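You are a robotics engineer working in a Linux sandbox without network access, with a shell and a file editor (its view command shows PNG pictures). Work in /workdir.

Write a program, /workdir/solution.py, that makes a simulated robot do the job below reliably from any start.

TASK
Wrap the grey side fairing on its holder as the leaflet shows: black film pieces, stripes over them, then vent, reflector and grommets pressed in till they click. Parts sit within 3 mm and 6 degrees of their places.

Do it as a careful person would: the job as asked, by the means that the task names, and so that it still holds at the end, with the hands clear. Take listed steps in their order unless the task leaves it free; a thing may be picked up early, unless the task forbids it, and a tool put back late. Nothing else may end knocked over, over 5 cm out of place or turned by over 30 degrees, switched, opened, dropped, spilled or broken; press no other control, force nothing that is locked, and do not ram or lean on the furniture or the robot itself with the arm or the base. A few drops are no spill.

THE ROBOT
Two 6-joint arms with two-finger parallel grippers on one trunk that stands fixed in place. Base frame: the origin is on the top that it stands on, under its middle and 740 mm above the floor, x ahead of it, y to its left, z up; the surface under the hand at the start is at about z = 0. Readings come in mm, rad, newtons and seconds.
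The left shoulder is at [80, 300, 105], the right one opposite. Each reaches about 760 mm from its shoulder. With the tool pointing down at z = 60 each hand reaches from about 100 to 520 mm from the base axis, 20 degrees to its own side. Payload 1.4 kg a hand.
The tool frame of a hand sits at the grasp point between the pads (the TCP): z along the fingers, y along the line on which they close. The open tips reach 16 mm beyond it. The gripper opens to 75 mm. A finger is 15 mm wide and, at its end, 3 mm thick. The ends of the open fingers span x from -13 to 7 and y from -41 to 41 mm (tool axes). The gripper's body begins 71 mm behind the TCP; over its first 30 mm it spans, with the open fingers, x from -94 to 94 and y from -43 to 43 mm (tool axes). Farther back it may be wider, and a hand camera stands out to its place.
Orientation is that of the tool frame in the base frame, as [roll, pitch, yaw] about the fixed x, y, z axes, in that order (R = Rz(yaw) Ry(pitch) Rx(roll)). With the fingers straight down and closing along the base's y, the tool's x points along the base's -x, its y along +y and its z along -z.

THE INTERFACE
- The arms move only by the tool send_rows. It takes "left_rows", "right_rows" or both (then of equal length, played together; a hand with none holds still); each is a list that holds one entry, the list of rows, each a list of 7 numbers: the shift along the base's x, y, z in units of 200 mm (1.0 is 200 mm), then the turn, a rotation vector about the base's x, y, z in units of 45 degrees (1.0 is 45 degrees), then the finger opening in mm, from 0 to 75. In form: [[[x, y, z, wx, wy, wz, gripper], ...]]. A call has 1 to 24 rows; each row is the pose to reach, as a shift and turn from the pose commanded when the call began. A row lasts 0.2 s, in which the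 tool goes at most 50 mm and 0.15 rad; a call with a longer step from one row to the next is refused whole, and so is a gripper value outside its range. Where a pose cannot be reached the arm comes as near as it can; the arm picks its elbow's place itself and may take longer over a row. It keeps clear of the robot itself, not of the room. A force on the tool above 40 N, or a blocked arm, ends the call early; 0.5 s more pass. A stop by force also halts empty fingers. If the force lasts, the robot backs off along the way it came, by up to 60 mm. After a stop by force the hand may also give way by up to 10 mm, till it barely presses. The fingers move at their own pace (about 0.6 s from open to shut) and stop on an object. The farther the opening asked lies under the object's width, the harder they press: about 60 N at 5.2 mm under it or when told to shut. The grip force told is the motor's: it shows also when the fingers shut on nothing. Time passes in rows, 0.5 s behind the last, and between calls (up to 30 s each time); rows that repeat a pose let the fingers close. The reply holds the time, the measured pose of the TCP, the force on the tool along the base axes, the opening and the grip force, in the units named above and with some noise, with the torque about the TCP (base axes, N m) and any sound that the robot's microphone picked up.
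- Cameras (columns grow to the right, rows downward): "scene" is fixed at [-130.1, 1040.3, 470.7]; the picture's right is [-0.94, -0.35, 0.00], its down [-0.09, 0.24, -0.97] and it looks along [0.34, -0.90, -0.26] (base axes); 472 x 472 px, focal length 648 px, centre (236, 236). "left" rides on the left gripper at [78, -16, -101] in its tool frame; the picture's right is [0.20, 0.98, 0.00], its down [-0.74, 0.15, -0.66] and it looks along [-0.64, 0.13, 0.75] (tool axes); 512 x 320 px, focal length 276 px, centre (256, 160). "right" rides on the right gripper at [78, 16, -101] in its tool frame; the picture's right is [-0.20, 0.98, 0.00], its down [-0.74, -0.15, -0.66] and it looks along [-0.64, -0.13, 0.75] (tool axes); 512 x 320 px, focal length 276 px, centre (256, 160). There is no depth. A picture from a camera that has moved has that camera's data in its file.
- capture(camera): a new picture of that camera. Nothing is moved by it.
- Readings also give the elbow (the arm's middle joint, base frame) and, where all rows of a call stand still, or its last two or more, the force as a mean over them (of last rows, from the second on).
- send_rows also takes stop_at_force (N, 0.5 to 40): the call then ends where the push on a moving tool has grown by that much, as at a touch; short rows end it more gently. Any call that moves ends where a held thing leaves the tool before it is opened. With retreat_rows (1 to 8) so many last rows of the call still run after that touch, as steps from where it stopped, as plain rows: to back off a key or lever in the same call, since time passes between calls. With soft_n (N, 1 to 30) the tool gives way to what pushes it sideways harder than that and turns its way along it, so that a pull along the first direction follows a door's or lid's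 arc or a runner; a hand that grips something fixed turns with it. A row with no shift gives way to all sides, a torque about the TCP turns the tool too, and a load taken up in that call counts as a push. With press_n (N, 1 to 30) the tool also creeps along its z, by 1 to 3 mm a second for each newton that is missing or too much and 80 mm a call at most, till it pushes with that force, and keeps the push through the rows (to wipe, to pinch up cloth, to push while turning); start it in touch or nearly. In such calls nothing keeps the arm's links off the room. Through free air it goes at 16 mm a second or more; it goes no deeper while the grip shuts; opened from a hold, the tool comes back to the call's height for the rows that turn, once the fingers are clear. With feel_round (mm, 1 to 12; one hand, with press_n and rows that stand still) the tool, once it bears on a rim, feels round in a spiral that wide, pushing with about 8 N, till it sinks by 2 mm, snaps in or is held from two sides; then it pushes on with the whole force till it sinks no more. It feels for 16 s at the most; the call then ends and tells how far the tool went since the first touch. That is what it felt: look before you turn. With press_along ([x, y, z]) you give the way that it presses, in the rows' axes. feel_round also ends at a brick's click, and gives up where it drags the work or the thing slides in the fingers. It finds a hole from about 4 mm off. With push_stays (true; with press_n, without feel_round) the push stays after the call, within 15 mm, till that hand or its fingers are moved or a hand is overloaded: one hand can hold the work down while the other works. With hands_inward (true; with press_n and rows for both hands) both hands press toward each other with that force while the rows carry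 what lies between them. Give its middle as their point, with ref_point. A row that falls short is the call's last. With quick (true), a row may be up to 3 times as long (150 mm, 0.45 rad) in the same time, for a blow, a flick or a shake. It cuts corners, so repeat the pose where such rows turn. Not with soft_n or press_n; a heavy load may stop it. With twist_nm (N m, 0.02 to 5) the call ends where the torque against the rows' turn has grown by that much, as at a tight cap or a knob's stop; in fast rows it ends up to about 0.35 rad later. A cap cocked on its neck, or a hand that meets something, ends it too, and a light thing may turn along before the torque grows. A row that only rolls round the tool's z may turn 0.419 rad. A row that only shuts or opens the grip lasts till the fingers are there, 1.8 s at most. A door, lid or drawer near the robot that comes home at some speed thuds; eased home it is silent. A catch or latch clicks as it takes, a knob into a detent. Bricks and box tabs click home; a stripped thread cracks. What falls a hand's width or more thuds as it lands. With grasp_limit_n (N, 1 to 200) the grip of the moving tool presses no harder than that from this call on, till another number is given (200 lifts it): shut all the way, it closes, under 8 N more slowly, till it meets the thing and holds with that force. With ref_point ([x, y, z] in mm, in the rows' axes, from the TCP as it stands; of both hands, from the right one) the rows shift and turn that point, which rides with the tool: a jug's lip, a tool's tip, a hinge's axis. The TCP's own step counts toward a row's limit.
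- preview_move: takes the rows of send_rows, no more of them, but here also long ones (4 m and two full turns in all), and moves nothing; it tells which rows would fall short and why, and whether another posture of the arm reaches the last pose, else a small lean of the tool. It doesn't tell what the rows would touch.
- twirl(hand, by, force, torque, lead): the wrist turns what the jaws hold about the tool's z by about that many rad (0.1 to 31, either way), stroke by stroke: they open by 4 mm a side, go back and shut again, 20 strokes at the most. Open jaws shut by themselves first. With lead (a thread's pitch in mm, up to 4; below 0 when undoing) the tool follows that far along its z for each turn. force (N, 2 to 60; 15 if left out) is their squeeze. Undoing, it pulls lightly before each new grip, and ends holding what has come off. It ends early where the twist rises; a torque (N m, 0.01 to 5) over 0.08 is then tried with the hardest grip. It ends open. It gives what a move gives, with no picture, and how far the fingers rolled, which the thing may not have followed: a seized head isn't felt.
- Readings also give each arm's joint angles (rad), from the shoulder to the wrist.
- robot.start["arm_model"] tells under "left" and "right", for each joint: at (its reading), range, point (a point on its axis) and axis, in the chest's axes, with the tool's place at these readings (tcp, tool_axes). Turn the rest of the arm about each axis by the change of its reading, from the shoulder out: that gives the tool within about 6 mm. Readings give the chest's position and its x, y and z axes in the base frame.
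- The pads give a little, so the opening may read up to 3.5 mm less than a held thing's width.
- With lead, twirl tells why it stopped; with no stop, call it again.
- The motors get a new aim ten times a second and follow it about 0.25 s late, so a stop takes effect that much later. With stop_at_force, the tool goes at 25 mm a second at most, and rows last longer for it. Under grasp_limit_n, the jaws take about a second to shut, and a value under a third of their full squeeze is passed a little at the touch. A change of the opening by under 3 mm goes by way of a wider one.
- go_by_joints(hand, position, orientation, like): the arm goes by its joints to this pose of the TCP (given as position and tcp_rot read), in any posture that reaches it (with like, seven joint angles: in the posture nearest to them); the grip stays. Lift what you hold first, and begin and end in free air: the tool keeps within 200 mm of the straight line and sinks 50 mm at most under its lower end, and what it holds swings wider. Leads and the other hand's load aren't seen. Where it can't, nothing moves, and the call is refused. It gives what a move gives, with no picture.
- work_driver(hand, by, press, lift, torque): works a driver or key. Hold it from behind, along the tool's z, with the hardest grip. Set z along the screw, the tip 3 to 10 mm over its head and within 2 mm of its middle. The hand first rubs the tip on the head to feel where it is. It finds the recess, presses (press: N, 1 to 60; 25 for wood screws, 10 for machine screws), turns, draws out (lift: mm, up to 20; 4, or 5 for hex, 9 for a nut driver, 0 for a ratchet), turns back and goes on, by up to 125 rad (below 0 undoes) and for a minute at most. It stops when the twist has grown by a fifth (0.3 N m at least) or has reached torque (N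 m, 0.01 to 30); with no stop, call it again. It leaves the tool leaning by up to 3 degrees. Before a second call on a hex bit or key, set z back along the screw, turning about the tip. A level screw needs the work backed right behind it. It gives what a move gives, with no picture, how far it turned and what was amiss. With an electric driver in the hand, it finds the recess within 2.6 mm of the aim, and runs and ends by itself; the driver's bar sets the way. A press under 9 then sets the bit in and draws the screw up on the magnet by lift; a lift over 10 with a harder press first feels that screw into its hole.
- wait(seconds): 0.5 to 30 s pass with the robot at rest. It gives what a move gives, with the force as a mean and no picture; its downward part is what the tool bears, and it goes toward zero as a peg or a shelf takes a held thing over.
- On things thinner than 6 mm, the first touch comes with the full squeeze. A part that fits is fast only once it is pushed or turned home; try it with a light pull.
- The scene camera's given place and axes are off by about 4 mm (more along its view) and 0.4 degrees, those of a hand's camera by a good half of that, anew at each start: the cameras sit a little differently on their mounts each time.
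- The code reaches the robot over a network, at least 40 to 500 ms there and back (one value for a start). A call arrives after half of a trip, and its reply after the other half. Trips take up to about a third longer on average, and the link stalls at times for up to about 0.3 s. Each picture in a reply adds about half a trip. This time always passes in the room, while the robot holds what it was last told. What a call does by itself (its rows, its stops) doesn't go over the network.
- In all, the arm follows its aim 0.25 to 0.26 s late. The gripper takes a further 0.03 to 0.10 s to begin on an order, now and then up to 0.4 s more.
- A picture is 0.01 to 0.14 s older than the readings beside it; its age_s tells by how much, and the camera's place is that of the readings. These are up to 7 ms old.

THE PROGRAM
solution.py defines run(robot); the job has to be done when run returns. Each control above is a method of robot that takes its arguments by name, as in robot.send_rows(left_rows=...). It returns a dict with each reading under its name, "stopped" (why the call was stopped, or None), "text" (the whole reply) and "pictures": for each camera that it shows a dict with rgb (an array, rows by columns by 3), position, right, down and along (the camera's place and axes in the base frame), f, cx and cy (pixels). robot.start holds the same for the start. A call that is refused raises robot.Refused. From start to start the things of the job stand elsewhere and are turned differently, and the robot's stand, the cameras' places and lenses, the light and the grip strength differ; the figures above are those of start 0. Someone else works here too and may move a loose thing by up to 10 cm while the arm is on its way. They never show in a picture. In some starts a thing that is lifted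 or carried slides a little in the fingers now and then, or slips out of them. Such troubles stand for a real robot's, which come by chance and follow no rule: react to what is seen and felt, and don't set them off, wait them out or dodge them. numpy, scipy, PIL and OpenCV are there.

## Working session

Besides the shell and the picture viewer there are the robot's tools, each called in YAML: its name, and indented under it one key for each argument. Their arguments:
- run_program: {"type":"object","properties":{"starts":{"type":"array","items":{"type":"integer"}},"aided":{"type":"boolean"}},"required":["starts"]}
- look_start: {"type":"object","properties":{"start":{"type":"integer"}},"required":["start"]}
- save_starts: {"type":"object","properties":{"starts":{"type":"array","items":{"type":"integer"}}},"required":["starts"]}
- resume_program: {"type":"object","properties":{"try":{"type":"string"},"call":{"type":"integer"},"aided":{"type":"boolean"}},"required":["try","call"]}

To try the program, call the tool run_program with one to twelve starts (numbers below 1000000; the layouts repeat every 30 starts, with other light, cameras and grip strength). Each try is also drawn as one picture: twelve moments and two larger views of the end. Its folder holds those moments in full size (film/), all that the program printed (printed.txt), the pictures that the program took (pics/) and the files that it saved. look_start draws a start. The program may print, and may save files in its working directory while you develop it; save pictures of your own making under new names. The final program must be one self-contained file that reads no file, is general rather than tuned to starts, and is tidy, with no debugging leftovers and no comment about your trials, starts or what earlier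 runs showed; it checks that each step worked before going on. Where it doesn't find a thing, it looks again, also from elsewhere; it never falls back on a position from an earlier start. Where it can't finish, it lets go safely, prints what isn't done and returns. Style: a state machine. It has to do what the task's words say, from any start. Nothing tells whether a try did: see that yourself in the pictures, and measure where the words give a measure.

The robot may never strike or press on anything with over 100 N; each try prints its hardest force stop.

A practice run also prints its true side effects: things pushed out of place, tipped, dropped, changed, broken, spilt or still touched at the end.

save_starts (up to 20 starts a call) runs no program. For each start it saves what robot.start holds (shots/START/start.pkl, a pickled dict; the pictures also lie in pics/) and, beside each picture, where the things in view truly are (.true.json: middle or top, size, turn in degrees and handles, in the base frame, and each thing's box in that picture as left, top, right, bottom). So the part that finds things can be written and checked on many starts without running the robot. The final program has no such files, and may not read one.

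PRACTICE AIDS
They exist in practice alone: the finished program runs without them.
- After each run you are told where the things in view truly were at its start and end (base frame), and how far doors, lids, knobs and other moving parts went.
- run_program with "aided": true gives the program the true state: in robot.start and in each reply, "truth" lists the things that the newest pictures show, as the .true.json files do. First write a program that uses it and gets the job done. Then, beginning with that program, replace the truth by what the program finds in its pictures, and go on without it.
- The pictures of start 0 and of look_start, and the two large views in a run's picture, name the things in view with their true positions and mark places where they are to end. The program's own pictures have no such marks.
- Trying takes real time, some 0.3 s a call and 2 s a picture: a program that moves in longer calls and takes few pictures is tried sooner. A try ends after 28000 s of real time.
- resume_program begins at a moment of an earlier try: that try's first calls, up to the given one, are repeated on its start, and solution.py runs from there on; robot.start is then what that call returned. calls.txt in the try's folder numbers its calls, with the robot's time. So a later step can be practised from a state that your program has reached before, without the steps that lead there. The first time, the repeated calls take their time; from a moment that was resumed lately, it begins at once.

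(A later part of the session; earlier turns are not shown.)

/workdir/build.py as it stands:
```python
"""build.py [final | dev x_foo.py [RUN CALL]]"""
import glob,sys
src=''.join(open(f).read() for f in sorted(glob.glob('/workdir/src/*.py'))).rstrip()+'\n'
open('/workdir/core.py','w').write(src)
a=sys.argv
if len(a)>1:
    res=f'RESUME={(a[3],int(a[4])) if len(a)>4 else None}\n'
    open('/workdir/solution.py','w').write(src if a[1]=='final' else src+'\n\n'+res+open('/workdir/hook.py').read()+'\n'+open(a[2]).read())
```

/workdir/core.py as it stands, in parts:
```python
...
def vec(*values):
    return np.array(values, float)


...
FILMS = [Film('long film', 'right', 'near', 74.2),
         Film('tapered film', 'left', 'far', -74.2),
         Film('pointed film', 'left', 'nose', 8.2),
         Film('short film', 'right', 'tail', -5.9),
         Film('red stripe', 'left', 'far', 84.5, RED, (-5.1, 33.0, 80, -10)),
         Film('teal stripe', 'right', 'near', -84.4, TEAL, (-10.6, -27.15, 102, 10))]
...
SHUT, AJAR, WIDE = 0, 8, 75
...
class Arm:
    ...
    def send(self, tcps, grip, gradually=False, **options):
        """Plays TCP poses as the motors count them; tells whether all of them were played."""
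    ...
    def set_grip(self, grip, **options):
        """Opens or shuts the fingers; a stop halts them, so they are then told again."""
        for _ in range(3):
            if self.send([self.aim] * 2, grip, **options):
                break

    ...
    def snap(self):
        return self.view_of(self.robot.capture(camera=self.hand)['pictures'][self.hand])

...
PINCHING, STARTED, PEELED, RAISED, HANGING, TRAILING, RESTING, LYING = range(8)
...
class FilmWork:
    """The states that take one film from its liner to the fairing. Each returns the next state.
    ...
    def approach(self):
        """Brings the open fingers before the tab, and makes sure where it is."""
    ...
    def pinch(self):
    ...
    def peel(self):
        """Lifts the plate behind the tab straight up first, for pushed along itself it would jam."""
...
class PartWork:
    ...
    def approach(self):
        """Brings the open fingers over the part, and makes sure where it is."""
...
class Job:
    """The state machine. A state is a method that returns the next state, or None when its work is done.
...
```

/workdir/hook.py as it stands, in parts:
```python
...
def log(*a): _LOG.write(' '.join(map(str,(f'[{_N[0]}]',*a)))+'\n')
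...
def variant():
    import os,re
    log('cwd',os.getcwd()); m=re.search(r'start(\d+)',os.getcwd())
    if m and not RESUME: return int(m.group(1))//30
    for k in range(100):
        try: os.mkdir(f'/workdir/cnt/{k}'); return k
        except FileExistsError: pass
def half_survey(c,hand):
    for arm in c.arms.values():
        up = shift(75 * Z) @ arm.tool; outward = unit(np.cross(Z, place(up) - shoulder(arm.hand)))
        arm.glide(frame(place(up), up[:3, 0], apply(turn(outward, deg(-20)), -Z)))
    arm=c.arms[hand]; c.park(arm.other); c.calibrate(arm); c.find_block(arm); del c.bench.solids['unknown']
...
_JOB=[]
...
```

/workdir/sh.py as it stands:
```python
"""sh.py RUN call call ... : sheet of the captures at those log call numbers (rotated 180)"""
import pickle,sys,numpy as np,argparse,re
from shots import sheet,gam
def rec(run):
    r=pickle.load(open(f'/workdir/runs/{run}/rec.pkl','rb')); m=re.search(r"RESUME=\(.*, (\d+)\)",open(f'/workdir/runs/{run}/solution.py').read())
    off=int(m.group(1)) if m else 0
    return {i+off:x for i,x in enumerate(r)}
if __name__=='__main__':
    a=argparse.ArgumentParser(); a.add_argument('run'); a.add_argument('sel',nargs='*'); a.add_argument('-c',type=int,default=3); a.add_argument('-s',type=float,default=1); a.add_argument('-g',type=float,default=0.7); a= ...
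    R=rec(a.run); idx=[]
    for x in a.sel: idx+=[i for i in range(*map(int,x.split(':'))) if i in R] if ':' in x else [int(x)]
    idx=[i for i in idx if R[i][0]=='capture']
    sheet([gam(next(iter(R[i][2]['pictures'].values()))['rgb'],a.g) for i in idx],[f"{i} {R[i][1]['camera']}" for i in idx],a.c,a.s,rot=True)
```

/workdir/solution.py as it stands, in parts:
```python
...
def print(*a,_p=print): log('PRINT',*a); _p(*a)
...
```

```bash
cd /workdir && grep -h "plan short" runs/063_*/log.txt | cut -c1-170; grep -h "plan pointed" runs/063_*/log.txt | cut -c1-170; grep -h "plan tapered" runs/063_*/log.txt | cut -c1-170;  grep -h "plan long" runs/063_*/log.txt | cut -c1-170; grep -E "STATE (peel|carry) short" runs/063_*/log.txt
```

```text
[276] plan short film pitch [35. 35. 35. 35. 35. 40. 40. 40.] roll [0. 0. 0. 0. 0. 0. 0. 0.] skew -20 side 1 angle 70
[274] plan short film pitch [35. 35. 35. 35. 35. 40. 40. 40.] roll [0. 0. 0. 0. 0. 0. 0. 0.] skew -20 side 1 angle 70
[287] plan short film pitch [35. 35. 35. 35. 40. 40. 45. 45.] roll [0. 0. 0. 0. 0. 0. 0. 0.] skew -25 side 1 angle 70
[287] plan short film pitch [35. 35. 35. 35. 35. 40. 40. 40.] roll [0. 0. 0. 0. 0. 0. 0. 0.] skew -20 side 1 angle 70
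[293] plan short film pitch [35. 35. 35. 35. 40. 45. 45. 50.] roll [0. 0. 0. 0. 0. 0. 0. 0.] skew -20 side -1 angle 70
[266] plan short film pitch [35. 35. 35. 35. 40. 55. 60. 60.] roll [0. 0. 0. 0. 0. 0. 0. 0.] skew -10 side 1 angle 70
[278] plan short film pitch [35. 35. 35. 35. 35. 40. 45. 45.] roll [0. 0. 0. 0. 0. 0. 0. 0.] skew -25 side 1 angle 70
[277] plan short film pitch [35. 35. 35. 35. 35. 40. 45. 45.] roll [0. 0. 0. 0. 0. 0. 0. 0.] skew -20 side 1 angle 70
[278] plan short film pitch [35. 35. 35. 35. 40. 40. 40. 40.] roll [0. 0. 0. 0. 0. 0. 0. 0.] skew -20 side 1 angle 70
[285] plan short film pitch [35. 35. 35. 35. 40. 45. 55. 55.] roll [0. 0. 0. 0. 0. 0. 0. 0.] skew -5 side 1 angle 70
[263] plan short film pitch [35. 35. 35. 35. 35. 40. 40. 40.] roll [0. 0. 0. 0. 0. 0. 0. 0.] skew -15 side 1 angle 70
[271] plan short film pitch [35. 35. 35. 35. 35. 40. 45. 45.] roll [0. 0. 0. 0. 0. 0. 0. 0.] skew -35 side 1 angle 70
[275] plan short film pitch [35. 35. 35. 35. 40. 50. 60. 60.] roll [0. 0. 0. 0. 0. 0. 0. 0.] skew -15 side 1 angle 70
[215] plan pointed film pitch [35. 35. 35. 35. 40. 50. 60. 60.] roll [0. 0. 0. 0. 0. 0. 0. 0.] skew 5 side -1 angle 70
[210] plan pointed film pitch [35. 35. 35. 35. 40. 45. 55. 55.] roll [0. 0. 0. 0. 0. 0. 0. 0.] skew 15 side -1 angle 70
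[222] plan pointed film pitch [35. 35. 35. 35. 35. 40. 45. 45.] roll [0. 0. 0. 0. 0. 0. 0. 0.] skew 10 side 1 angle 70
[224] plan pointed film pitch [35. 35. 35. 35. 35. 40. 40. 40.] roll [0. 0. 0. 0. 0. 0. 0. 0.] skew 15 side -1 angle 70
[231] plan pointed film pitch [40. 40. 40. 40. 40. 55. 65. 65.] roll [0. 0. 0. 0. 0. 0. 0. 0.] skew -5 side -1 angle 70
[203] plan pointed film pitch [35. 35. 35. 35. 40. 50. 60. 60.] roll [0. 0. 0. 0. 0. 0. 0. 0.] skew 15 side -1 angle 70
[213] plan pointed film pitch [35. 35. 35. 35. 35. 40. 40. 45.] roll [0. 0. 0. 0. 0. 0. 0. 0.] skew 20 side 1 angle 70
[216] plan pointed film pitch [40. 40. 40. 40. 40. 45. 55. 55.] roll [0. 0. 0. 0. 0. 0. 0. 0.] skew 15 side -1 angle 70
[214] plan pointed film pitch [50. 40. 35. 35. 35. 40. 45. 45.] roll [1. 0. 0. 0. 0. 0. 0. 0.] skew -15 side -1 angle 70
[228] plan pointed film pitch [40. 35. 35. 35. 35. 40. 45. 45.] roll [0. 0. 0. 0. 0. 0. 0. 0.] skew 0 side -1 angle 70
[205] plan pointed film pitch [35. 35. 35. 35. 35. 40. 45. 45.] roll [0. 0. 0. 0. 0. 0. 0. 0.] skew -10 side -1 angle 70
[212] plan pointed film pitch [35. 35. 35. 35. 35. 40. 45. 45.] roll [0. 0. 0. 0. 0. 0. 0. 0.] skew 15 side 1 angle 70
[129] plan tapered film pitch [35. 35. 35. 35. 35. 40. 45. 45.] roll [0. 0. 0. 0. 0. 0. 0. 0.] skew 0 side -1 angle 70
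[128] plan tapered film pitch [35. 35. 35. 35. 35. 40. 40. 40.] roll [0. 0. 0. 0. 0. 0. 0. 0.] skew 0 side -1 angle 70
[136] plan tapered film pitch [35. 35. 35. 35. 30. 35. 35. 35.] roll [0. 0. 0. 0. 0. 0. 0. 0.] skew 5 side 1 angle 70
[149] plan tapered film pitch [35. 35. 35. 35. 35. 40. 40. 40.] roll [0. 0. 0. 0. 0. 0. 0. 0.] skew 0 side -1 angle 70
[126] plan tapered film pitch [35. 20. 30. 35. 30. 25. 35. 45.] roll [1. 0. 0. 0. 0. 0. 0. 0.] skew -5 side -1 angle 70
[124] plan tapered film pitch [35. 35. 35. 35. 35. 40. 40. 40.] roll [0. 0. 0. 0. 0. 0. 0. 0.] skew 0 side -1 angle 70
[134] plan tapered film pitch [35. 35. 35. 30. 35. 35. 35. 35.] roll [0. 0. 0. 0. 0. 0. 0. 0.] skew 15 side 1 angle 70
[131] plan tapered film pitch [40. 35. 35. 35. 30. 35. 40. 40.] roll [0. 0. 0. 0. 0. 0. 0. 0.] skew 0 side -1 angle 70
[133] plan tapered film pitch [35. 35. 35. 30. 35. 35. 30. 30.] roll [0. 0. 0. 0. 0. 0. 0. 0.] skew 20 side 1 angle 70
[134] plan tapered film pitch [40. 35. 35. 35. 35. 35. 40. 45.] roll [0. 0. 0. 0. 0. 0. 0. 0.] skew -5 side -1 angle 70
[130] plan tapered film pitch [35. 35. 35. 35. 35. 40. 40. 40.] roll [0. 0. 0. 0. 0. 0. 0. 0.] skew 0 side -1 angle 70
[133] plan tapered film pitch [35. 35. 35. 35. 35. 40. 40. 40.] roll [0. 0. 0. 0. 0. 0. 0. 0.] skew 15 side 1 angle 70
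[49] plan long film pitch [35. 35. 35. 35. 35. 35. 35. 35.] roll [0. 0. 0. 0. 0. 0. 0. 0.] skew 0 side 1 angle 70
[49] plan long film pitch [35. 35. 35. 35. 35. 35. 35. 35.] roll [0. 0. 0. 0. 0. 0. 0. 0.] skew 0 side 1 angle 70
[48] plan long film pitch [35. 35. 35. 35. 40. 50. 45. 45.] roll [0. 0. 0. 0. 0. 0. 0. 0.] skew 0 side 1 angle 70
[55] plan long film pitch [35. 35. 35. 35. 35. 35. 35. 35.] roll [0. 0. 0. 0. 0. 0. 0. 0.] skew 0 side 1 angle 70
[49] plan long film pitch [35. 35. 35. 35. 35. 35. 35. 35.] roll [0. 0. 0. 0. 0. 0. 0. 0.] skew 20 side 1 angle 70
[48] plan long film pitch [35. 35. 35. 35. 35. 35. 35. 35.] roll [0. 0. 0. 0. 0. 0. 0. 0.] skew 5 side 1 angle 70
[50] plan long film pitch [35. 35. 35. 35. 35. 35. 35. 35.] roll [0. 0. 0. 0. 0. 0. 0. 0.] skew 0 side 1 angle 70
[51] plan long film pitch [35. 35. 35. 35. 35. 35. 35. 35.] roll [0. 0. 0. 0. 0. 0. 0. 0.] skew 0 side 1 angle 70
[49] plan long film pitch [35. 35. 35. 35. 35. 35. 35. 35.] roll [0. 0. 0. 0. 0. 0. 0. 0.] skew 0 side 1 angle 70
[49] plan long film pitch [35. 35. 35. 35. 35. 35. 35. 35.] roll [0. 0. 0. 0. 0. 0. 0. 0.] skew 0 side 1 angle 70
[49] plan long film pitch [35. 35. 35. 35. 35. 35. 35. 35.] roll [0. 0. 0. 0. 0. 0. 0. 0.] skew 0 side 1 angle 70
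[52] plan long film pitch [35. 35. 35. 35. 35. 35. 35. 35.] roll [0. 0. 0. 0. 0. 0. 0. 0.] skew 0 side 1 angle 70
runs/063_start1022/log.txt:[286] STATE peel short film t 638.3
runs/063_start1022/log.txt:[300] STATE carry short film t 654.8
runs/063_start1023/log.txt:[282] STATE peel short film t 626.9
runs/063_start1023/log.txt:[298] STATE carry short film t 647.2
runs/063_start1027/log.txt:[297] STATE peel short film t 680.2
runs/063_start1027/log.txt:[311] STATE carry short film t 696.9
runs/063_start1028/log.txt:[297] STATE peel short film t 619.0
runs/063_start1028/log.txt:[311] STATE carry short film t 634.0
runs/063_start1029/log.txt:[302] STATE peel short film t 675.4
runs/063_start1029/log.txt:[316] STATE carry short film t 690.1
runs/063_start1033/log.txt:[275] STATE peel short film t 688.0
runs/063_start1033/log.txt:[289] STATE carry short film t 707.4
runs/063_start1041/log.txt:[287] STATE peel short film t 656.0
runs/063_start1041/log.txt:[301] STATE carry short film t 672.2
runs/063_start1043/log.txt:[285] STATE peel short film t 757.1
runs/063_start1043/log.txt:[299] STATE carry short film t 778.6
runs/063_start1045/log.txt:[288] STATE peel short film t 642.5
runs/063_start1045/log.txt:[301] STATE carry short film t 656.2
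runs/063_start1046/log.txt:[295] STATE peel short film t 667.4
runs/063_start1046/log.txt:[309] STATE carry short film t 684.0
runs/063_start1047/log.txt:[273] STATE peel short film t 639.2
runs/063_start1047/log.txt:[289] STATE carry short film t 661.0
runs/063_start1049/log.txt:[285] STATE peel short film t 616.4
runs/063_start1049/log.txt:[299] STATE carry short film t 631.3
```

```bash
cd /workdir && cat > x_short.py <<'E'
LIMITS[:]=[6,200]
def tilt(arm):
    return [t.get('tilt',t.get('tilt_deg',0)) for t in arm.reply.get('truth') or [] if 'short' in t['name'] and 'film' in t['name']]
@dev
def run(robot):
    job=Job(robot); _JOB[:]=[job]; v=variant()%4; c=job.cell
    f=FILMS[3]
    f.held,y=[(-19.7,17),(-22.2,17),(-24.2,19),(-22.2,7)][v]
    f.hinge,f.free=f.joints[1]-f.held,f.length/2-f.held; f.hold=vec(f.held,y,0)
    half_survey(c,'right')
    w=FilmWork(c,f); arm=w.holder
    FilmWork.straighten=lambda s: None
    w.approach(); w.pinch(); log('RES pinch v',v,tilt(arm),'op',arm.opening)
    try: w.peel()
    except Trouble as e: log('RES trouble',e)
    log('RES peeled',tilt(arm),'pitch',np.degrees(w.pitches[RAISED]).round())
    for how in ('plain','plain','plain','slow','slow','soft','soft'):
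        arm.set_grip(3); a=tilt(arm)
        if how=='plain': arm.set_grip(SHUT)
        if how=='slow': arm.send([arm.aim]*8,SHUT,gradually=True)
        if how=='soft': arm.set_grip(SHUT,grasp_limit_n=5)
        log('RES',how,a,tilt(arm),'op',arm.opening,'F',arm.reply['right_gripper_force'])
    arm.snap()
E
python3 build.py dev x_short.py && cat smoke.py | head -40
```

```text
"""plays a recorded run's replies to solution.py (open loop) to catch plain errors"""
import os,sys,runpy,pickle,tempfile
R=pickle.load(open('/workdir/runs/%s/rec.pkl'%(sys.argv[1] if len(sys.argv)>1 else '055_start30'),'rb')); N=int(sys.argv[2]) if len(sys.argv)>2 else 12
class Stop(BaseException): pass
class Robot:
    class Refused(Exception): pass
    start=R[0][2]; k=0
    def __getattr__(s,name):
        def call(**kw):
            s.k+=1
            if s.k>N or R[s.k][0]!=name: raise Stop
            return R[s.k][2]
        return call
d=tempfile.mkdtemp(suffix='_start0'); os.chdir(d); r=Robot()
try: runpy.run_path('/workdir/solution.py')['run'](r)
except Stop: print('smoke ok after',r.k,'calls')
```

```bash
cd /workdir && python3 smoke.py; python3 - <<'E'
from sh import rec
R=rec('063_start1029')
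print([ (t['name'],t.get('tilt')) for t in R[314][2]['truth']])
E
grep -n "def send" -A3 solution.py | head
```

```text
DEV CRASH
[('long black film piece', 19), ('teal vinyl stripe', 0), ('tapered black film piece', 20), ('pointed black film piece', 12), ('short black film piece', 50), ('black vent grille', 0), ('orange reflector', 0), ('rubber grommet', 0), ('rubber grommet', 0), ('rubber grommet', 0), ('liner block', 0), ('liner block', 0), ('stepped side panel', 0), ('orange felt squeegee', 0), ('grey side fairing', 0), ('slotted rack', 0)]
887:    def send(self, tcps, grip, gradually=False, **options):
888-        """Plays TCP poses as the motors count them; tells whether all of them were played."""
889-        rows = []
890-        for a, b in zip([self.aim, *tcps], tcps):
```

```bash
cd /workdir && d=$(ls -td /tmp/*_start0 | head -1); tail -20 $d/log.txt
```

```text
    ~~~~~~~~~~~^^^^^^^^^^^
  File "/workdir/solution.py", line 2639, in half_survey
    arm=c.arms[hand]; c.park(arm.other); c.calibrate(arm); c.find_block(arm); del c.bench.solids['unknown']
                                         ~~~~~~~~~~~^^^^^
  File "/workdir/solution.py", line 1439, in calibrate
    self.find_fairing(arm)
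    ~~~~~~~~~~~~~~~~~^^^^^
  File "/workdir/solution.py", line 1428, in find_fairing
    view = arm.look_at(apply(guess, RIM + 2 * Z), 390, vec(0.45, -0.3 * SIDE[arm.hand] + y / 1000, -0.85),
                       AJAR)
  File "/workdir/solution.py", line 1028, in look_at
    return self.snap()
           ~~~~~~~~~^^
  File "/workdir/solution.py", line 991, in snap
    return self.view_of(self.robot.capture(camera=self.hand)['pictures'][self.hand])
                        ~~~~~~~~~~~~~~~~~~~~~~~~~~~~~~~~~~~~~~~~~~~~~~~~^^^^^^^^^^^
KeyError: 'right'

[5] PRINT DEV CRASH
[5] cpu 0.2049310259999999
```

run_program:
  starts: [9,39,69,99,27,57,87,117,29,59,89,119]
  aided: true

```text
start 9: the program ran to its end; ended at 101 s after 61 calls; force stops 0; side effects: none; picture: runs/064_start9/film.png
truly, at the start (base frame, mm): long black film piece middle [429.0, -144.0, 70.0], turned 176.0 degrees; teal vinyl stripe middle [386.0, -298.0, 70.0], turned 176.0 degrees; tapered black film piece middle [403.0, 302.0, 70.0], turned 32.0 degrees; pointed black film piece middle [331.0, 358.0, 70.0], turned 32.0 degrees; short black film piece middle [371.0, -221.0, 70.0], turned 176.0 degrees; black vent grille middle [540.0, 67.0, 10.0], turned 95.0 degrees; orange reflector middle [427.0, 137.0, 10.0], turned 176.0 degrees; rubber grommet middle [534.0, -70.0, 9.0], turned 76.0 degrees; rubber grommet middle [425.0, 20.0, 9.0], turned -143.0 degrees; rubber grommet middle [315.0, -187.0, 9.0], turned -143.0 degrees; liner block middle [392.0, 385.0, 35.0], turned -58.0 degrees; liner block middle [448.0, -218.0, 35.0], turned -94.0 degrees; stepped side panel middle [394.0, -420.0, 64.0], turned -90.0 degrees; stepped side panel middle [394.0,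 -465.0, 64.0], turned -90.0 degrees; slotted rack middle [385.0, -465.0, 9.0], turned -90.0 degrees; teal header sign middle [385.0, -510.0, 40.0], turned 0.0 degrees
truly, at the end (base frame, mm): long black film piece middle [430.0, -144.0, 70.0], turned 176.0 degrees; teal vinyl stripe middle [386.0, -298.0, 70.0], turned 176.0 degrees; tapered black film piece middle [403.0, 302.0, 70.0], turned 32.0 degrees; red vinyl stripe middle [290.0, 421.0, 70.0], turned 32.0 degrees; pointed black film piece middle [331.0, 358.0, 70.0], turned 32.0 degrees; short black film piece middle [385.0, -208.0, 70.0], turned -168.0 degrees; black vent grille middle [540.0, 67.0, 10.0], turned 95.0 degrees; orange reflector middle [427.0, 137.0, 10.0], turned 176.0 degrees; rubber grommet middle [534.0, -70.0, 9.0], turned 76.0 degrees; rubber grommet middle [425.0, 20.0, 9.0], turned -143.0 degrees; liner block middle [449.0, -218.0, 35.0], turned -94.0 degrees; liner block middle [392.0, 385.0, 35.0], turned -58.0 degrees; stepped side panel middle [394.0, -420.0, 64.0], turned -90.0 degrees; orange felt squeegee middle [166.0, -169.0, 5.0], turned -57.0 degrees; grey side fairing middle [318.0, 59.0, 27.0], turned -90.0 degrees; slotted rack middle [385.0, -465.0, 9.0], turned -90.0 degrees

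start 39: the program ran to its end; ended at 97 s after 61 calls; force stops 0; side effects: none; picture: runs/064_start39/film.png
truly, at the start (base frame, mm): long black film piece middle [429.0, -144.0, 70.0], turned 176.0 degrees; teal vinyl stripe middle [386.0, -298.0, 70.0], turned 176.0 degrees; tapered black film piece middle [403.0, 302.0, 70.0], turned 32.0 degrees; red vinyl stripe middle [290.0, 421.0, 70.0], turned 32.0 degrees; pointed black film piece middle [331.0, 358.0, 70.0], turned 32.0 degrees; short black film piece middle [371.0, -221.0, 70.0], turned 176.0 degrees; black vent grille middle [540.0, 67.0, 10.0], turned 95.0 degrees; orange reflector middle [427.0, 137.0, 10.0], turned 176.0 degrees; rubber grommet middle [534.0, -70.0, 9.0], turned 76.0 degrees; rubber grommet middle [425.0, 20.0, 9.0], turned -143.0 degrees; liner block middle [392.0, 385.0, 35.0], turned -58.0 degrees; liner block middle [448.0, -218.0, 35.0], turned -94.0 degrees; stepped side panel middle [394.0, -420.0, 64.0], turned -90.0 degrees; stepped side panel middle [394.0, -465.0, 64.0], turned -90.0 degrees; slotted rack middle [385.0, -465.0, 9.0], turned -90.0 degrees; teal header sign middle [385.0, -510.0, 40.0], turned 0.0 degrees
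truly, at the end (base frame, mm): long black film piece middle [429.0, -143.0, 70.0], turned 176.0 degrees; teal vinyl stripe middle [385.0, -297.0, 70.0], turned 176.0 degrees; tapered black film piece middle [403.0, 302.0, 70.0], turned 32.0 degrees; red vinyl stripe middle [290.0, 421.0, 70.0], turned 32.0 degrees; pointed black film piece middle [331.0, 358.0, 70.0], turned 32.0 degrees; short black film piece middle [403.0, -216.0, 70.0], turned -166.0 degrees; black vent grille middle [540.0, 67.0, 10.0], turned 95.0 degrees; orange reflector middle [427.0, 137.0, 10.0], turned 176.0 degrees; rubber grommet middle [534.0, -70.0, 9.0], turned 76.0 degrees; rubber grommet middle [425.0, 20.0, 9.0], turned -143.0 degrees; rubber grommet middle [315.0, -187.0, 9.0], turned -143.0 degrees; liner block middle [448.0, -218.0, 35.0], turned -94.0 degrees; liner block middle [392.0, 385.0, 35.0], turned -58.0 degrees; stepped side panel middle [394.0, -420.0, 64.0], turned -90.0 degrees; orange felt squeegee middle [166.0, -169.0, 5.0], turned -57.0 degrees; stepped side panel middle [394.0, -465.0, 64.0], turned -90.0 degrees

start 69: the program ran to its end; ended at 99 s after 64 calls; force stops 0; side effects: none; picture: runs/064_start69/film.png
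truly, at the start (base frame, mm): long black film piece middle [429.0, -144.0, 70.0], turned 176.0 degrees; teal vinyl stripe middle [386.0, -298.0, 70.0], turned 176.0 degrees; tapered black film piece middle [403.0, 302.0, 70.0], turned 32.0 degrees; red vinyl stripe middle [290.0, 421.0, 70.0], turned 32.0 degrees; pointed black film piece middle [331.0, 358.0, 70.0], turned 32.0 degrees; short black film piece middle [371.0, -221.0, 70.0], turned 176.0 degrees; black vent grille middle [540.0, 67.0, 10.0], turned 95.0 degrees; orange reflector middle [427.0, 137.0, 10.0], turned 176.0 degrees; rubber grommet middle [534.0, -70.0, 9.0], turned 76.0 degrees; rubber grommet middle [425.0, 20.0, 9.0], turned -143.0 degrees; liner block middle [392.0, 385.0, 35.0], turned -58.0 degrees; liner block middle [448.0, -218.0, 35.0], turned -94.0 degrees; stepped side panel middle [394.0, -420.0, 64.0], turned -90.0 degrees; stepped side panel middle [394.0, -465.0, 64.0], turned -90.0 degrees; slotted rack middle [385.0, -465.0, 9.0], turned -90.0 degrees; teal header sign middle [385.0, -510.0, 40.0], turned 0.0 degrees
truly, at the end (base frame, mm): long black film piece middle [429.0, -144.0, 70.0], turned 176.0 degrees; teal vinyl stripe middle [386.0, -298.0, 70.0], turned 176.0 degrees; tapered black film piece middle [403.0, 302.0, 70.0], turned 32.0 degrees; red vinyl stripe middle [290.0, 421.0, 70.0], turned 32.0 degrees; pointed black film piece middle [331.0, 358.0, 70.0], turned 32.0 degrees; short black film piece middle [385.0, -205.0, 120.0], turned -96.0 degrees; black vent grille middle [540.0, 67.0, 10.0], turned 95.0 degrees; orange reflector middle [427.0, 137.0, 10.0], turned 176.0 degrees; rubber grommet middle [534.0, -70.0, 9.0], turned 76.0 degrees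; rubber grommet middle [425.0, 20.0, 9.0], turned -143.0 degrees; rubber grommet middle [315.0, -187.0, 9.0], turned -143.0 degrees; liner block middle [449.0, -218.0, 35.0], turned -94.0 degrees; liner block middle [392.0, 385.0, 35.0], turned -58.0 degrees; stepped side panel middle [394.0, -420.0, 64.0], turned -90.0 degrees; orange felt squeegee middle [166.0, -169.0, 5.0], turned -57.0 degrees; grey side fairing middle [318.0, 59.0, 27.0], turned -90.0 degrees

start 99: the program ran to its end; ended at 225 s after 108 calls; force stops 0; side effects: none; picture: runs/064_start99/film.png
truly, at the start (base frame, mm): long black film piece middle [429.0, -144.0, 70.0], turned 176.0 degrees; teal vinyl stripe middle [386.0, -298.0, 70.0], turned 176.0 degrees; tapered black film piece middle [403.0, 302.0, 70.0], turned 32.0 degrees; red vinyl stripe middle [290.0, 421.0, 70.0], turned 32.0 degrees; pointed black film piece middle [331.0, 358.0, 70.0], turned 32.0 degrees; short black film piece middle [371.0, -221.0, 70.0], turned 176.0 degrees; black vent grille middle [540.0, 67.0, 10.0], turned 95.0 degrees; orange reflector middle [427.0, 137.0, 10.0], turned 176.0 degrees; rubber grommet middle [534.0, -70.0, 9.0], turned 76.0 degrees; rubber grommet middle [425.0, 20.0, 9.0], turned -143.0 degrees; rubber grommet middle [315.0, -187.0, 9.0], turned -143.0 degrees; liner block middle [392.0, 385.0, 35.0], turned -58.0 degrees; liner block middle [448.0, -218.0, 35.0], turned -94.0 degrees; stepped side panel middle [394.0, -420.0, 64.0], turned -90.0 degrees; stepped side panel middle [394.0, -465.0, 64.0], turned -90.0 degrees; slotted rack middle [385.0, -465.0, 9.0], turned -90.0 degrees
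truly, at the end (base frame, mm): long black film piece middle [428.0, -148.0, 70.0], turned 179.0 degrees; teal vinyl stripe middle [392.0, -304.0, 70.0], turned 179.0 degrees; tapered black film piece middle [403.0, 302.0, 70.0], turned 32.0 degrees; red vinyl stripe middle [290.0, 421.0, 70.0], turned 32.0 degrees; pointed black film piece middle [331.0, 358.0, 70.0], turned 32.0 degrees; short black film piece middle [373.0, -227.0, 70.0], turned 179.0 degrees; black vent grille middle [540.0, 67.0, 10.0], turned 95.0 degrees; orange reflector middle [427.0, 137.0, 10.0], turned 176.0 degrees; rubber grommet middle [534.0, -70.0, 9.0], turned 76.0 degrees; rubber grommet middle [425.0, 20.0, 9.0], turned -143.0 degrees; rubber grommet middle [315.0, -187.0, 9.0], turned -143.0 degrees; liner block middle [451.0, -221.0, 35.0], turned -91.0 degrees; orange felt squeegee middle [166.0, -169.0, 5.0], turned -57.0 degrees; liner block middle [392.0, 385.0, 35.0], turned -58.0 degrees; stepped side panel middle [394.0, -420.0, 64.0], turned -90.0 degrees; stepped side panel middle [394.0, -465.0, 64.0], turned -90.0 degrees

start 27: the program ran to its end; ended at 121 s after 63 calls; force stops 0; side effects: wp tail is still touched; picture: runs/064_start27/film.png
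truly, at the start (base frame, mm): long black film piece middle [445.0, -277.0, 70.0], turned 173.0 degrees; teal vinyl stripe middle [394.0, -429.0, 70.0], turned 173.0 degrees; tapered black film piece middle [383.0, 245.0, 70.0], turned 4.0 degrees; red vinyl stripe middle [334.0, 404.0, 70.0], turned 4.0 degrees; pointed black film piece middle [338.0, 327.0, 70.0], turned 4.0 degrees; short black film piece middle [384.0, -352.0, 70.0], turned 173.0 degrees; black vent grille middle [282.0, 165.0, 10.0], turned -47.0 degrees; rubber grommet middle [306.0, -434.0, 9.0], turned -167.0 degrees; rubber grommet middle [236.0, -359.0, 13.0], turned 56.0 degrees; liner block middle [408.0, 325.0, 35.0], turned -86.0 degrees; stepped side panel middle [394.0, -520.0, 64.0], turned -90.0 degrees; slotted rack middle [385.0, -565.0, 9.0], turned -90.0 degrees; stepped side panel middle [394.0, -565.0, 64.0], turned -90.0 degrees; orange felt squeegee middle [259.0, -330.0, 5.0], turned -124.0 degrees; teal header sign middle [385.0, -610.0, 40.0], turned 0.0 degrees; liner block middle [460.0, -353.0, 35.0], turned -97.0 degrees
truly, at the end (base frame, mm): long black film piece middle [442.0, -277.0, 70.0], turned 173.0 degrees; teal vinyl stripe middle [391.0, -429.0, 70.0], turned 173.0 degrees; tapered black film piece middle [383.0, 245.0, 70.0], turned 4.0 degrees; red vinyl stripe middle [334.0, 404.0, 70.0], turned 4.0 degrees; pointed black film piece middle [338.0, 327.0, 70.0], turned 4.0 degrees; short black film piece middle [409.0, -362.0, 128.0], turned 151.0 degrees; black vent grille middle [282.0, 165.0, 10.0], turned -47.0 degrees; rubber grommet middle [306.0, -434.0, 9.0], turned -167.0 degrees; rubber grommet middle [236.0, -359.0, 13.0], turned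 56.0 degrees; liner block middle [458.0, -353.0, 35.0], turned -97.0 degrees; orange felt squeegee middle [259.0, -330.0, 5.0], turned -124.0 degrees; liner block middle [408.0, 325.0, 35.0], turned -86.0 degrees; stepped side panel middle [394.0, -520.0, 64.0], turned -90.0 degrees; stepped side panel middle [394.0, -565.0, 64.0], turned -90.0 degrees; slotted rack middle [385.0, -565.0, 9.0], turned -90.0 degrees; teal header sign middle [385.0, -610.0, 40.0], turned 0.0 degrees

start 57: the program ran to its end; ended at 105 s after 60 calls; force stops 0; side effects: wp tail is still touched; picture: runs/064_start57/film.png
truly, at the start (base frame, mm): long black film piece middle [445.0, -277.0, 70.0], turned 173.0 degrees; teal vinyl stripe middle [394.0, -429.0, 70.0], turned 173.0 degrees; tapered black film piece middle [383.0, 245.0, 70.0], turned 4.0 degrees; red vinyl stripe middle [334.0, 404.0, 70.0], turned 4.0 degrees; pointed black film piece middle [338.0, 327.0, 70.0], turned 4.0 degrees; short black film piece middle [384.0, -352.0, 70.0], turned 173.0 degrees; black vent grille middle [282.0, 165.0, 10.0], turned -47.0 degrees; rubber grommet middle [306.0, -434.0, 9.0], turned -167.0 degrees; rubber grommet middle [236.0, -359.0, 13.0], turned 56.0 degrees; liner block middle [408.0, 325.0, 35.0], turned -86.0 degrees; stepped side panel middle [394.0, -520.0, 64.0], turned -90.0 degrees; slotted rack middle [385.0, -565.0, 9.0], turned -90.0 degrees; stepped side panel middle [394.0, -565.0, 64.0], turned -90.0 degrees; orange felt squeegee middle [259.0, -330.0, 5.0], turned -124.0 degrees; teal header sign middle [385.0, -610.0, 40.0], turned 0.0 degrees; liner block middle [460.0, -353.0, 35.0], turned -97.0 degrees
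truly, at the end (base frame, mm): long black film piece middle [444.0, -277.0, 70.0], turned 173.0 degrees; teal vinyl stripe middle [392.0, -429.0, 70.0], turned 173.0 degrees; tapered black film piece middle [383.0, 245.0, 70.0], turned 4.0 degrees; red vinyl stripe middle [334.0, 404.0, 70.0], turned 4.0 degrees; pointed black film piece middle [338.0, 327.0, 70.0], turned 4.0 degrees; short black film piece middle [404.0, -332.0, 118.0], turned -99.0 degrees; black vent grille middle [282.0, 165.0, 10.0], turned -47.0 degrees; orange reflector middle [434.0, -30.0, 10.0], turned 138.0 degrees; rubber grommet middle [306.0, -434.0, 9.0], turned -167.0 degrees; rubber grommet middle [236.0, -359.0, 13.0], turned 56.0 degrees; liner block middle [459.0, -353.0, 35.0], turned -97.0 degrees; orange felt squeegee middle [259.0, -330.0, 5.0], turned -124.0 degrees; liner block middle [408.0, 325.0, 35.0], turned -86.0 degrees; stepped side panel middle [394.0, -520.0, 64.0], turned -90.0 degrees; stepped side panel middle [394.0, -565.0, 64.0], turned -90.0 degrees; slotted rack middle [385.0, -565.0, 9.0], turned -90.0 degrees

start 87: the program ran to its end; ended at 113 s after 61 calls; force stops 0; side effects: none; picture: runs/064_start87/film.png
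truly, at the start (base frame, mm): long black film piece middle [445.0, -277.0, 70.0], turned 173.0 degrees; teal vinyl stripe middle [394.0, -429.0, 70.0], turned 173.0 degrees; tapered black film piece middle [383.0, 245.0, 70.0], turned 4.0 degrees; red vinyl stripe middle [334.0, 404.0, 70.0], turned 4.0 degrees; pointed black film piece middle [338.0, 327.0, 70.0], turned 4.0 degrees; short black film piece middle [384.0, -352.0, 70.0], turned 173.0 degrees; black vent grille middle [282.0, 165.0, 10.0], turned -47.0 degrees; orange reflector middle [434.0, -30.0, 10.0], turned 138.0 degrees; rubber grommet middle [251.0, -234.0, 9.0], turned -86.0 degrees; rubber grommet middle [306.0, -434.0, 9.0], turned -167.0 degrees; rubber grommet middle [236.0, -359.0, 13.0], turned 56.0 degrees; liner block middle [408.0, 325.0, 35.0], turned -86.0 degrees; stepped side panel middle [394.0, -520.0, 64.0], turned -90.0 degrees; slotted rack middle [385.0, -565.0, 9.0], turned -90.0 degrees; stepped side panel middle [394.0, -565.0, 64.0], turned -90.0 degrees; orange felt squeegee middle [259.0, -330.0, 5.0], turned -124.0 degrees
truly, at the end (base frame, mm): long black film piece middle [445.0, -277.0, 70.0], turned 173.0 degrees; teal vinyl stripe middle [393.0, -429.0, 70.0], turned 173.0 degrees; tapered black film piece middle [383.0, 245.0, 70.0], turned 4.0 degrees; red vinyl stripe middle [334.0, 404.0, 70.0], turned 4.0 degrees; pointed black film piece middle [338.0, 327.0, 70.0], turned 4.0 degrees; short black film piece middle [447.0, -350.0, 70.0], turned -15.0 degrees; black vent grille middle [282.0, 165.0, 10.0], turned -47.0 degrees; orange reflector middle [434.0, -30.0, 10.0], turned 138.0 degrees; rubber grommet middle [251.0, -234.0, 9.0], turned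 -86.0 degrees; rubber grommet middle [306.0, -434.0, 9.0], turned -167.0 degrees; liner block middle [460.0, -352.0, 35.0], turned -97.0 degrees; orange felt squeegee middle [259.0, -330.0, 5.0], turned -124.0 degrees; liner block middle [408.0, 325.0, 35.0], turned -86.0 degrees; stepped side panel middle [394.0, -520.0, 64.0], turned -90.0 degrees; stepped side panel middle [394.0, -565.0, 64.0], turned -90.0 degrees; slotted rack middle [385.0, -565.0, 9.0], turned -90.0 degrees

start 117: the program ran to its end; ended at 220 s after 109 calls; force stops 0; side effects: none; picture: runs/064_start117/film.png
truly, at the start (base frame, mm): long black film piece middle [445.0, -277.0, 70.0], turned 173.0 degrees; teal vinyl stripe middle [394.0, -429.0, 70.0], turned 173.0 degrees; tapered black film piece middle [383.0, 245.0, 70.0], turned 4.0 degrees; red vinyl stripe middle [334.0, 404.0, 70.0], turned 4.0 degrees; pointed black film piece middle [338.0, 327.0, 70.0], turned 4.0 degrees; short black film piece middle [384.0, -352.0, 70.0], turned 173.0 degrees; black vent grille middle [282.0, 165.0, 10.0], turned -47.0 degrees; orange reflector middle [434.0, -30.0, 10.0], turned 138.0 degrees; rubber grommet middle [251.0, -234.0, 9.0], turned -86.0 degrees; rubber grommet middle [306.0, -434.0, 9.0], turned -167.0 degrees; rubber grommet middle [236.0, -359.0, 13.0], turned 56.0 degrees; liner block middle [408.0, 325.0, 35.0], turned -86.0 degrees; stepped side panel middle [394.0, -520.0, 64.0], turned -90.0 degrees; slotted rack middle [385.0, -565.0, 9.0], turned -90.0 degrees; stepped side panel middle [394.0, -565.0, 64.0], turned -90.0 degrees; orange felt squeegee middle [259.0, -330.0, 5.0], turned -124.0 degrees
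truly, at the end (base frame, mm): long black film piece middle [444.0, -278.0, 70.0], turned 174.0 degrees; teal vinyl stripe middle [396.0, -431.0, 70.0], turned 174.0 degrees; tapered black film piece middle [383.0, 245.0, 70.0], turned 4.0 degrees; red vinyl stripe middle [334.0, 404.0, 70.0], turned 4.0 degrees; pointed black film piece middle [338.0, 327.0, 70.0], turned 4.0 degrees; short black film piece middle [384.0, -354.0, 70.0], turned 174.0 degrees; orange reflector middle [434.0, -30.0, 10.0], turned 138.0 degrees; rubber grommet middle [251.0, -234.0, 9.0], turned -86.0 degrees; rubber grommet middle [306.0, -434.0, 9.0], turned -167.0 degrees; rubber grommet middle [236.0, -359.0, 13.0], turned 56.0 degrees; orange felt squeegee middle [259.0, -330.0, 5.0], turned -124.0 degrees; liner block middle [461.0, -353.0, 35.0], turned -96.0 degrees; stepped side panel middle [394.0, -520.0, 64.0], turned -90.0 degrees; liner block middle [408.0, 325.0, 35.0], turned -86.0 degrees; stepped side panel middle [394.0, -565.0, 64.0], turned -90.0 degrees; slotted rack middle [385.0, -565.0, 9.0], turned -90.0 degrees

start 29: the program ran to its end; ended at 99 s after 63 calls; force stops 0; side effects: none; picture: runs/064_start29/film.png
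truly, at the start (base frame, mm): long black film piece middle [411.0, -358.0, 70.0], turned -169.0 degrees; teal vinyl stripe middle [410.0, -518.0, 70.0], turned -169.0 degrees; tapered black film piece middle [438.0, 98.0, 70.0], turned 6.0 degrees; red vinyl stripe middle [384.0, 255.0, 70.0], turned 6.0 degrees; pointed black film piece middle [391.0, 179.0, 70.0], turned 6.0 degrees; short black film piece middle [374.0, -446.0, 70.0], turned -169.0 degrees; black vent grille middle [212.0, 135.0, 10.0], turned 22.0 degrees; orange reflector middle [315.0, -386.0, 10.0], turned 59.0 degrees; rubber grommet middle [536.0, -190.0, 9.0], turned 109.0 degrees; rubber grommet middle [200.0, -385.0, 9.0], turned 105.0 degrees; rubber grommet middle [531.0, -86.0, 9.0], turned 64.0 degrees; liner block middle [461.0, 178.0, 35.0], turned -84.0 degrees; orange felt squeegee middle [156.0, -390.0, 5.0], turned -82.0 degrees; stepped side panel middle [394.0, -620.0, 64.0], turned -90.0 degrees; liner block middle [450.0, -425.0, 35.0], turned -79.0 degrees; slotted rack middle [385.0, -665.0, 9.0], turned -90.0 degrees
truly, at the end (base frame, mm): long black film piece middle [410.0, -357.0, 71.0], turned -170.0 degrees; teal vinyl stripe middle [408.0, -517.0, 70.0], turned -170.0 degrees; tapered black film piece middle [438.0, 98.0, 70.0], turned 6.0 degrees; red vinyl stripe middle [384.0, 255.0, 70.0], turned 6.0 degrees; pointed black film piece middle [391.0, 179.0, 70.0], turned 6.0 degrees; short black film piece middle [366.0, -412.0, 71.0], turned 176.0 degrees; black vent grille middle [212.0, 135.0, 10.0], turned 22.0 degrees; orange reflector middle [315.0, -386.0, 10.0], turned 59.0 degrees; rubber grommet middle [536.0, -190.0, 9.0], turned 109.0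 degrees; rubber grommet middle [200.0, -385.0, 9.0], turned 105.0 degrees; rubber grommet middle [531.0, -86.0, 9.0], turned 64.0 degrees; liner block middle [449.0, -424.0, 35.0], turned -80.0 degrees; stepped side panel middle [394.0, -620.0, 64.0], turned -90.0 degrees; stepped side panel middle [394.0, -665.0, 64.0], turned -90.0 degrees; orange felt squeegee middle [156.0, -390.0, 5.0], turned -82.0 degrees; slotted rack middle [385.0, -665.0, 9.0], turned -90.0 degrees

start 59: the program ran to its end; ended at 113 s after 64 calls; force stops 0; side effects: wp tail is still touched; picture: runs/064_start59/film.png
truly, at the start (base frame, mm): long black film piece middle [411.0, -358.0, 70.0], turned -169.0 degrees; teal vinyl stripe middle [410.0, -518.0, 70.0], turned -169.0 degrees; tapered black film piece middle [438.0, 98.0, 70.0], turned 6.0 degrees; red vinyl stripe middle [384.0, 255.0, 70.0], turned 6.0 degrees; pointed black film piece middle [391.0, 179.0, 70.0], turned 6.0 degrees; short black film piece middle [374.0, -446.0, 70.0], turned -169.0 degrees; black vent grille middle [212.0, 135.0, 10.0], turned 22.0 degrees; orange reflector middle [315.0, -386.0, 10.0], turned 59.0 degrees; rubber grommet middle [536.0, -190.0, 9.0], turned 109.0 degrees; rubber grommet middle [200.0, -385.0, 9.0], turned 105.0 degrees; rubber grommet middle [531.0, -86.0, 9.0], turned 64.0 degrees; liner block middle [461.0, 178.0, 35.0], turned -84.0 degrees; orange felt squeegee middle [156.0, -390.0, 5.0], turned -82.0 degrees; stepped side panel middle [394.0, -620.0, 64.0], turned -90.0 degrees; liner block middle [450.0, -425.0, 35.0], turned -79.0 degrees; slotted rack middle [385.0, -665.0, 9.0], turned -90.0 degrees
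truly, at the end (base frame, mm): long black film piece middle [411.0, -356.0, 70.0], turned -171.0 degrees; teal vinyl stripe middle [407.0, -516.0, 70.0], turned -171.0 degrees; tapered black film piece middle [438.0, 98.0, 70.0], turned 6.0 degrees; red vinyl stripe middle [384.0, 255.0, 70.0], turned 6.0 degrees; pointed black film piece middle [391.0, 179.0, 70.0], turned 6.0 degrees; short black film piece middle [399.0, -425.0, 120.0], turned -36.0 degrees; black vent grille middle [212.0, 135.0, 10.0], turned 22.0 degrees; orange reflector middle [315.0, -386.0, 10.0], turned 59.0 degrees; rubber grommet middle [536.0, -190.0, 9.0], turned 109.0 degrees; rubber grommet middle [200.0, -385.0, 9.0], turned 105.0 degrees; rubber grommet middle [531.0, -86.0, 9.0], turned 64.0 degrees; liner block middle [449.0, -423.0, 35.0], turned -81.0 degrees; stepped side panel middle [394.0, -620.0, 64.0], turned -90.0 degrees; stepped side panel middle [394.0, -665.0, 64.0], turned -90.0 degrees; orange felt squeegee middle [156.0, -390.0, 5.0], turned -82.0 degrees; slotted rack middle [385.0, -665.0, 9.0], turned -90.0 degrees

start 89: the program ran to its end; ended at 113 s after 63 calls; force stops 0; side effects: wp tail is still touched; picture: runs/064_start89/film.png
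truly, at the start (base frame, mm): long black film piece middle [411.0, -358.0, 70.0], turned -169.0 degrees; teal vinyl stripe middle [410.0, -518.0, 70.0], turned -169.0 degrees; tapered black film piece middle [438.0, 98.0, 70.0], turned 6.0 degrees; red vinyl stripe middle [384.0, 255.0, 70.0], turned 6.0 degrees; pointed black film piece middle [391.0, 179.0, 70.0], turned 6.0 degrees; short black film piece middle [374.0, -446.0, 70.0], turned -169.0 degrees; black vent grille middle [212.0, 135.0, 10.0], turned 22.0 degrees; orange reflector middle [315.0, -386.0, 10.0], turned 59.0 degrees; rubber grommet middle [536.0, -190.0, 9.0], turned 109.0 degrees; rubber grommet middle [200.0, -385.0, 9.0], turned 105.0 degrees; rubber grommet middle [531.0, -86.0, 9.0], turned 64.0 degrees; liner block middle [461.0, 178.0, 35.0], turned -84.0 degrees; orange felt squeegee middle [156.0, -390.0, 5.0], turned -82.0 degrees; stepped side panel middle [394.0, -620.0, 64.0], turned -90.0 degrees; liner block middle [450.0, -425.0, 35.0], turned -79.0 degrees; slotted rack middle [385.0, -665.0, 9.0], turned -90.0 degrees
truly, at the end (base frame, mm): long black film piece middle [411.0, -356.0, 70.0], turned -170.0 degrees; teal vinyl stripe middle [407.0, -516.0, 70.0], turned -170.0 degrees; tapered black film piece middle [438.0, 98.0, 70.0], turned 6.0 degrees; red vinyl stripe middle [384.0, 255.0, 70.0], turned 6.0 degrees; pointed black film piece middle [391.0, 179.0, 70.0], turned 6.0 degrees; short black film piece middle [403.0, -438.0, 135.0], turned -167.0 degrees; black vent grille middle [212.0, 135.0, 10.0], turned 22.0 degrees; orange reflector middle [315.0, -386.0, 10.0], turned 59.0 degrees; rubber grommet middle [536.0, -190.0, 9.0], turned 109.0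 degrees; rubber grommet middle [531.0, -86.0, 9.0], turned 64.0 degrees; liner block middle [449.0, -424.0, 35.0], turned -80.0 degrees; stepped side panel middle [394.0, -620.0, 64.0], turned -90.0 degrees; stepped side panel middle [394.0, -665.0, 64.0], turned -90.0 degrees; orange felt squeegee middle [156.0, -390.0, 5.0], turned -82.0 degrees; cross screwdriver middle [300.0, 578.0, 15.0], turned 0.0 degrees; slotted rack middle [385.0, -665.0, 9.0], turned -90.0 degrees

start 119: the program ran to its end; ended at 164 s after 84 calls; force stops 0; side effects: none; picture: runs/064_start119/film.png
truly, at the start (base frame, mm): long black film piece middle [411.0, -358.0, 70.0], turned -169.0 degrees; teal vinyl stripe middle [410.0, -518.0, 70.0], turned -169.0 degrees; tapered black film piece middle [438.0, 98.0, 70.0], turned 6.0 degrees; red vinyl stripe middle [384.0, 255.0, 70.0], turned 6.0 degrees; pointed black film piece middle [391.0, 179.0, 70.0], turned 6.0 degrees; short black film piece middle [374.0, -446.0, 70.0], turned -169.0 degrees; black vent grille middle [212.0, 135.0, 10.0], turned 22.0 degrees; orange reflector middle [315.0, -386.0, 10.0], turned 59.0 degrees; rubber grommet middle [536.0, -190.0, 9.0], turned 109.0 degrees; rubber grommet middle [200.0, -385.0, 9.0], turned 105.0 degrees; rubber grommet middle [531.0, -86.0, 9.0], turned 64.0 degrees; liner block middle [461.0, 178.0, 35.0], turned -84.0 degrees; orange felt squeegee middle [156.0, -390.0, 5.0], turned -82.0 degrees; stepped side panel middle [394.0, -620.0, 64.0], turned -90.0 degrees; liner block middle [450.0, -425.0, 35.0], turned -79.0 degrees; slotted rack middle [385.0, -665.0, 9.0], turned -90.0 degrees
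truly, at the end (base frame, mm): long black film piece middle [417.0, -351.0, 70.0], turned -172.0 degrees; teal vinyl stripe middle [407.0, -511.0, 70.0], turned -172.0 degrees; tapered black film piece middle [438.0, 98.0, 70.0], turned 6.0 degrees; red vinyl stripe middle [384.0, 255.0, 70.0], turned 6.0 degrees; pointed black film piece middle [391.0, 179.0, 70.0], turned 6.0 degrees; short black film piece middle [375.0, -437.0, 70.0], turned -172.0 degrees; black vent grille middle [212.0, 135.0, 10.0], turned 22.0 degrees; orange reflector middle [315.0, -386.0, 10.0], turned 59.0 degrees; rubber grommet middle [536.0, -190.0, 9.0], turned 109.0 degrees; rubber grommet middle [200.0, -385.0, 9.0], turned 105.0 degrees; rubber grommet middle [531.0, -86.0, 9.0], turned 64.0 degrees; liner block middle [452.0, -420.0, 35.0], turned -82.0 degrees; orange felt squeegee middle [156.0, -390.0, 5.0], turned -82.0 degrees; stepped side panel middle [394.0, -620.0, 64.0], turned -90.0 degrees; stepped side panel middle [394.0, -665.0, 64.0], turned -90.0 degrees; slotted rack middle [385.0, -665.0, 9.0], turned -90.0 degrees
```

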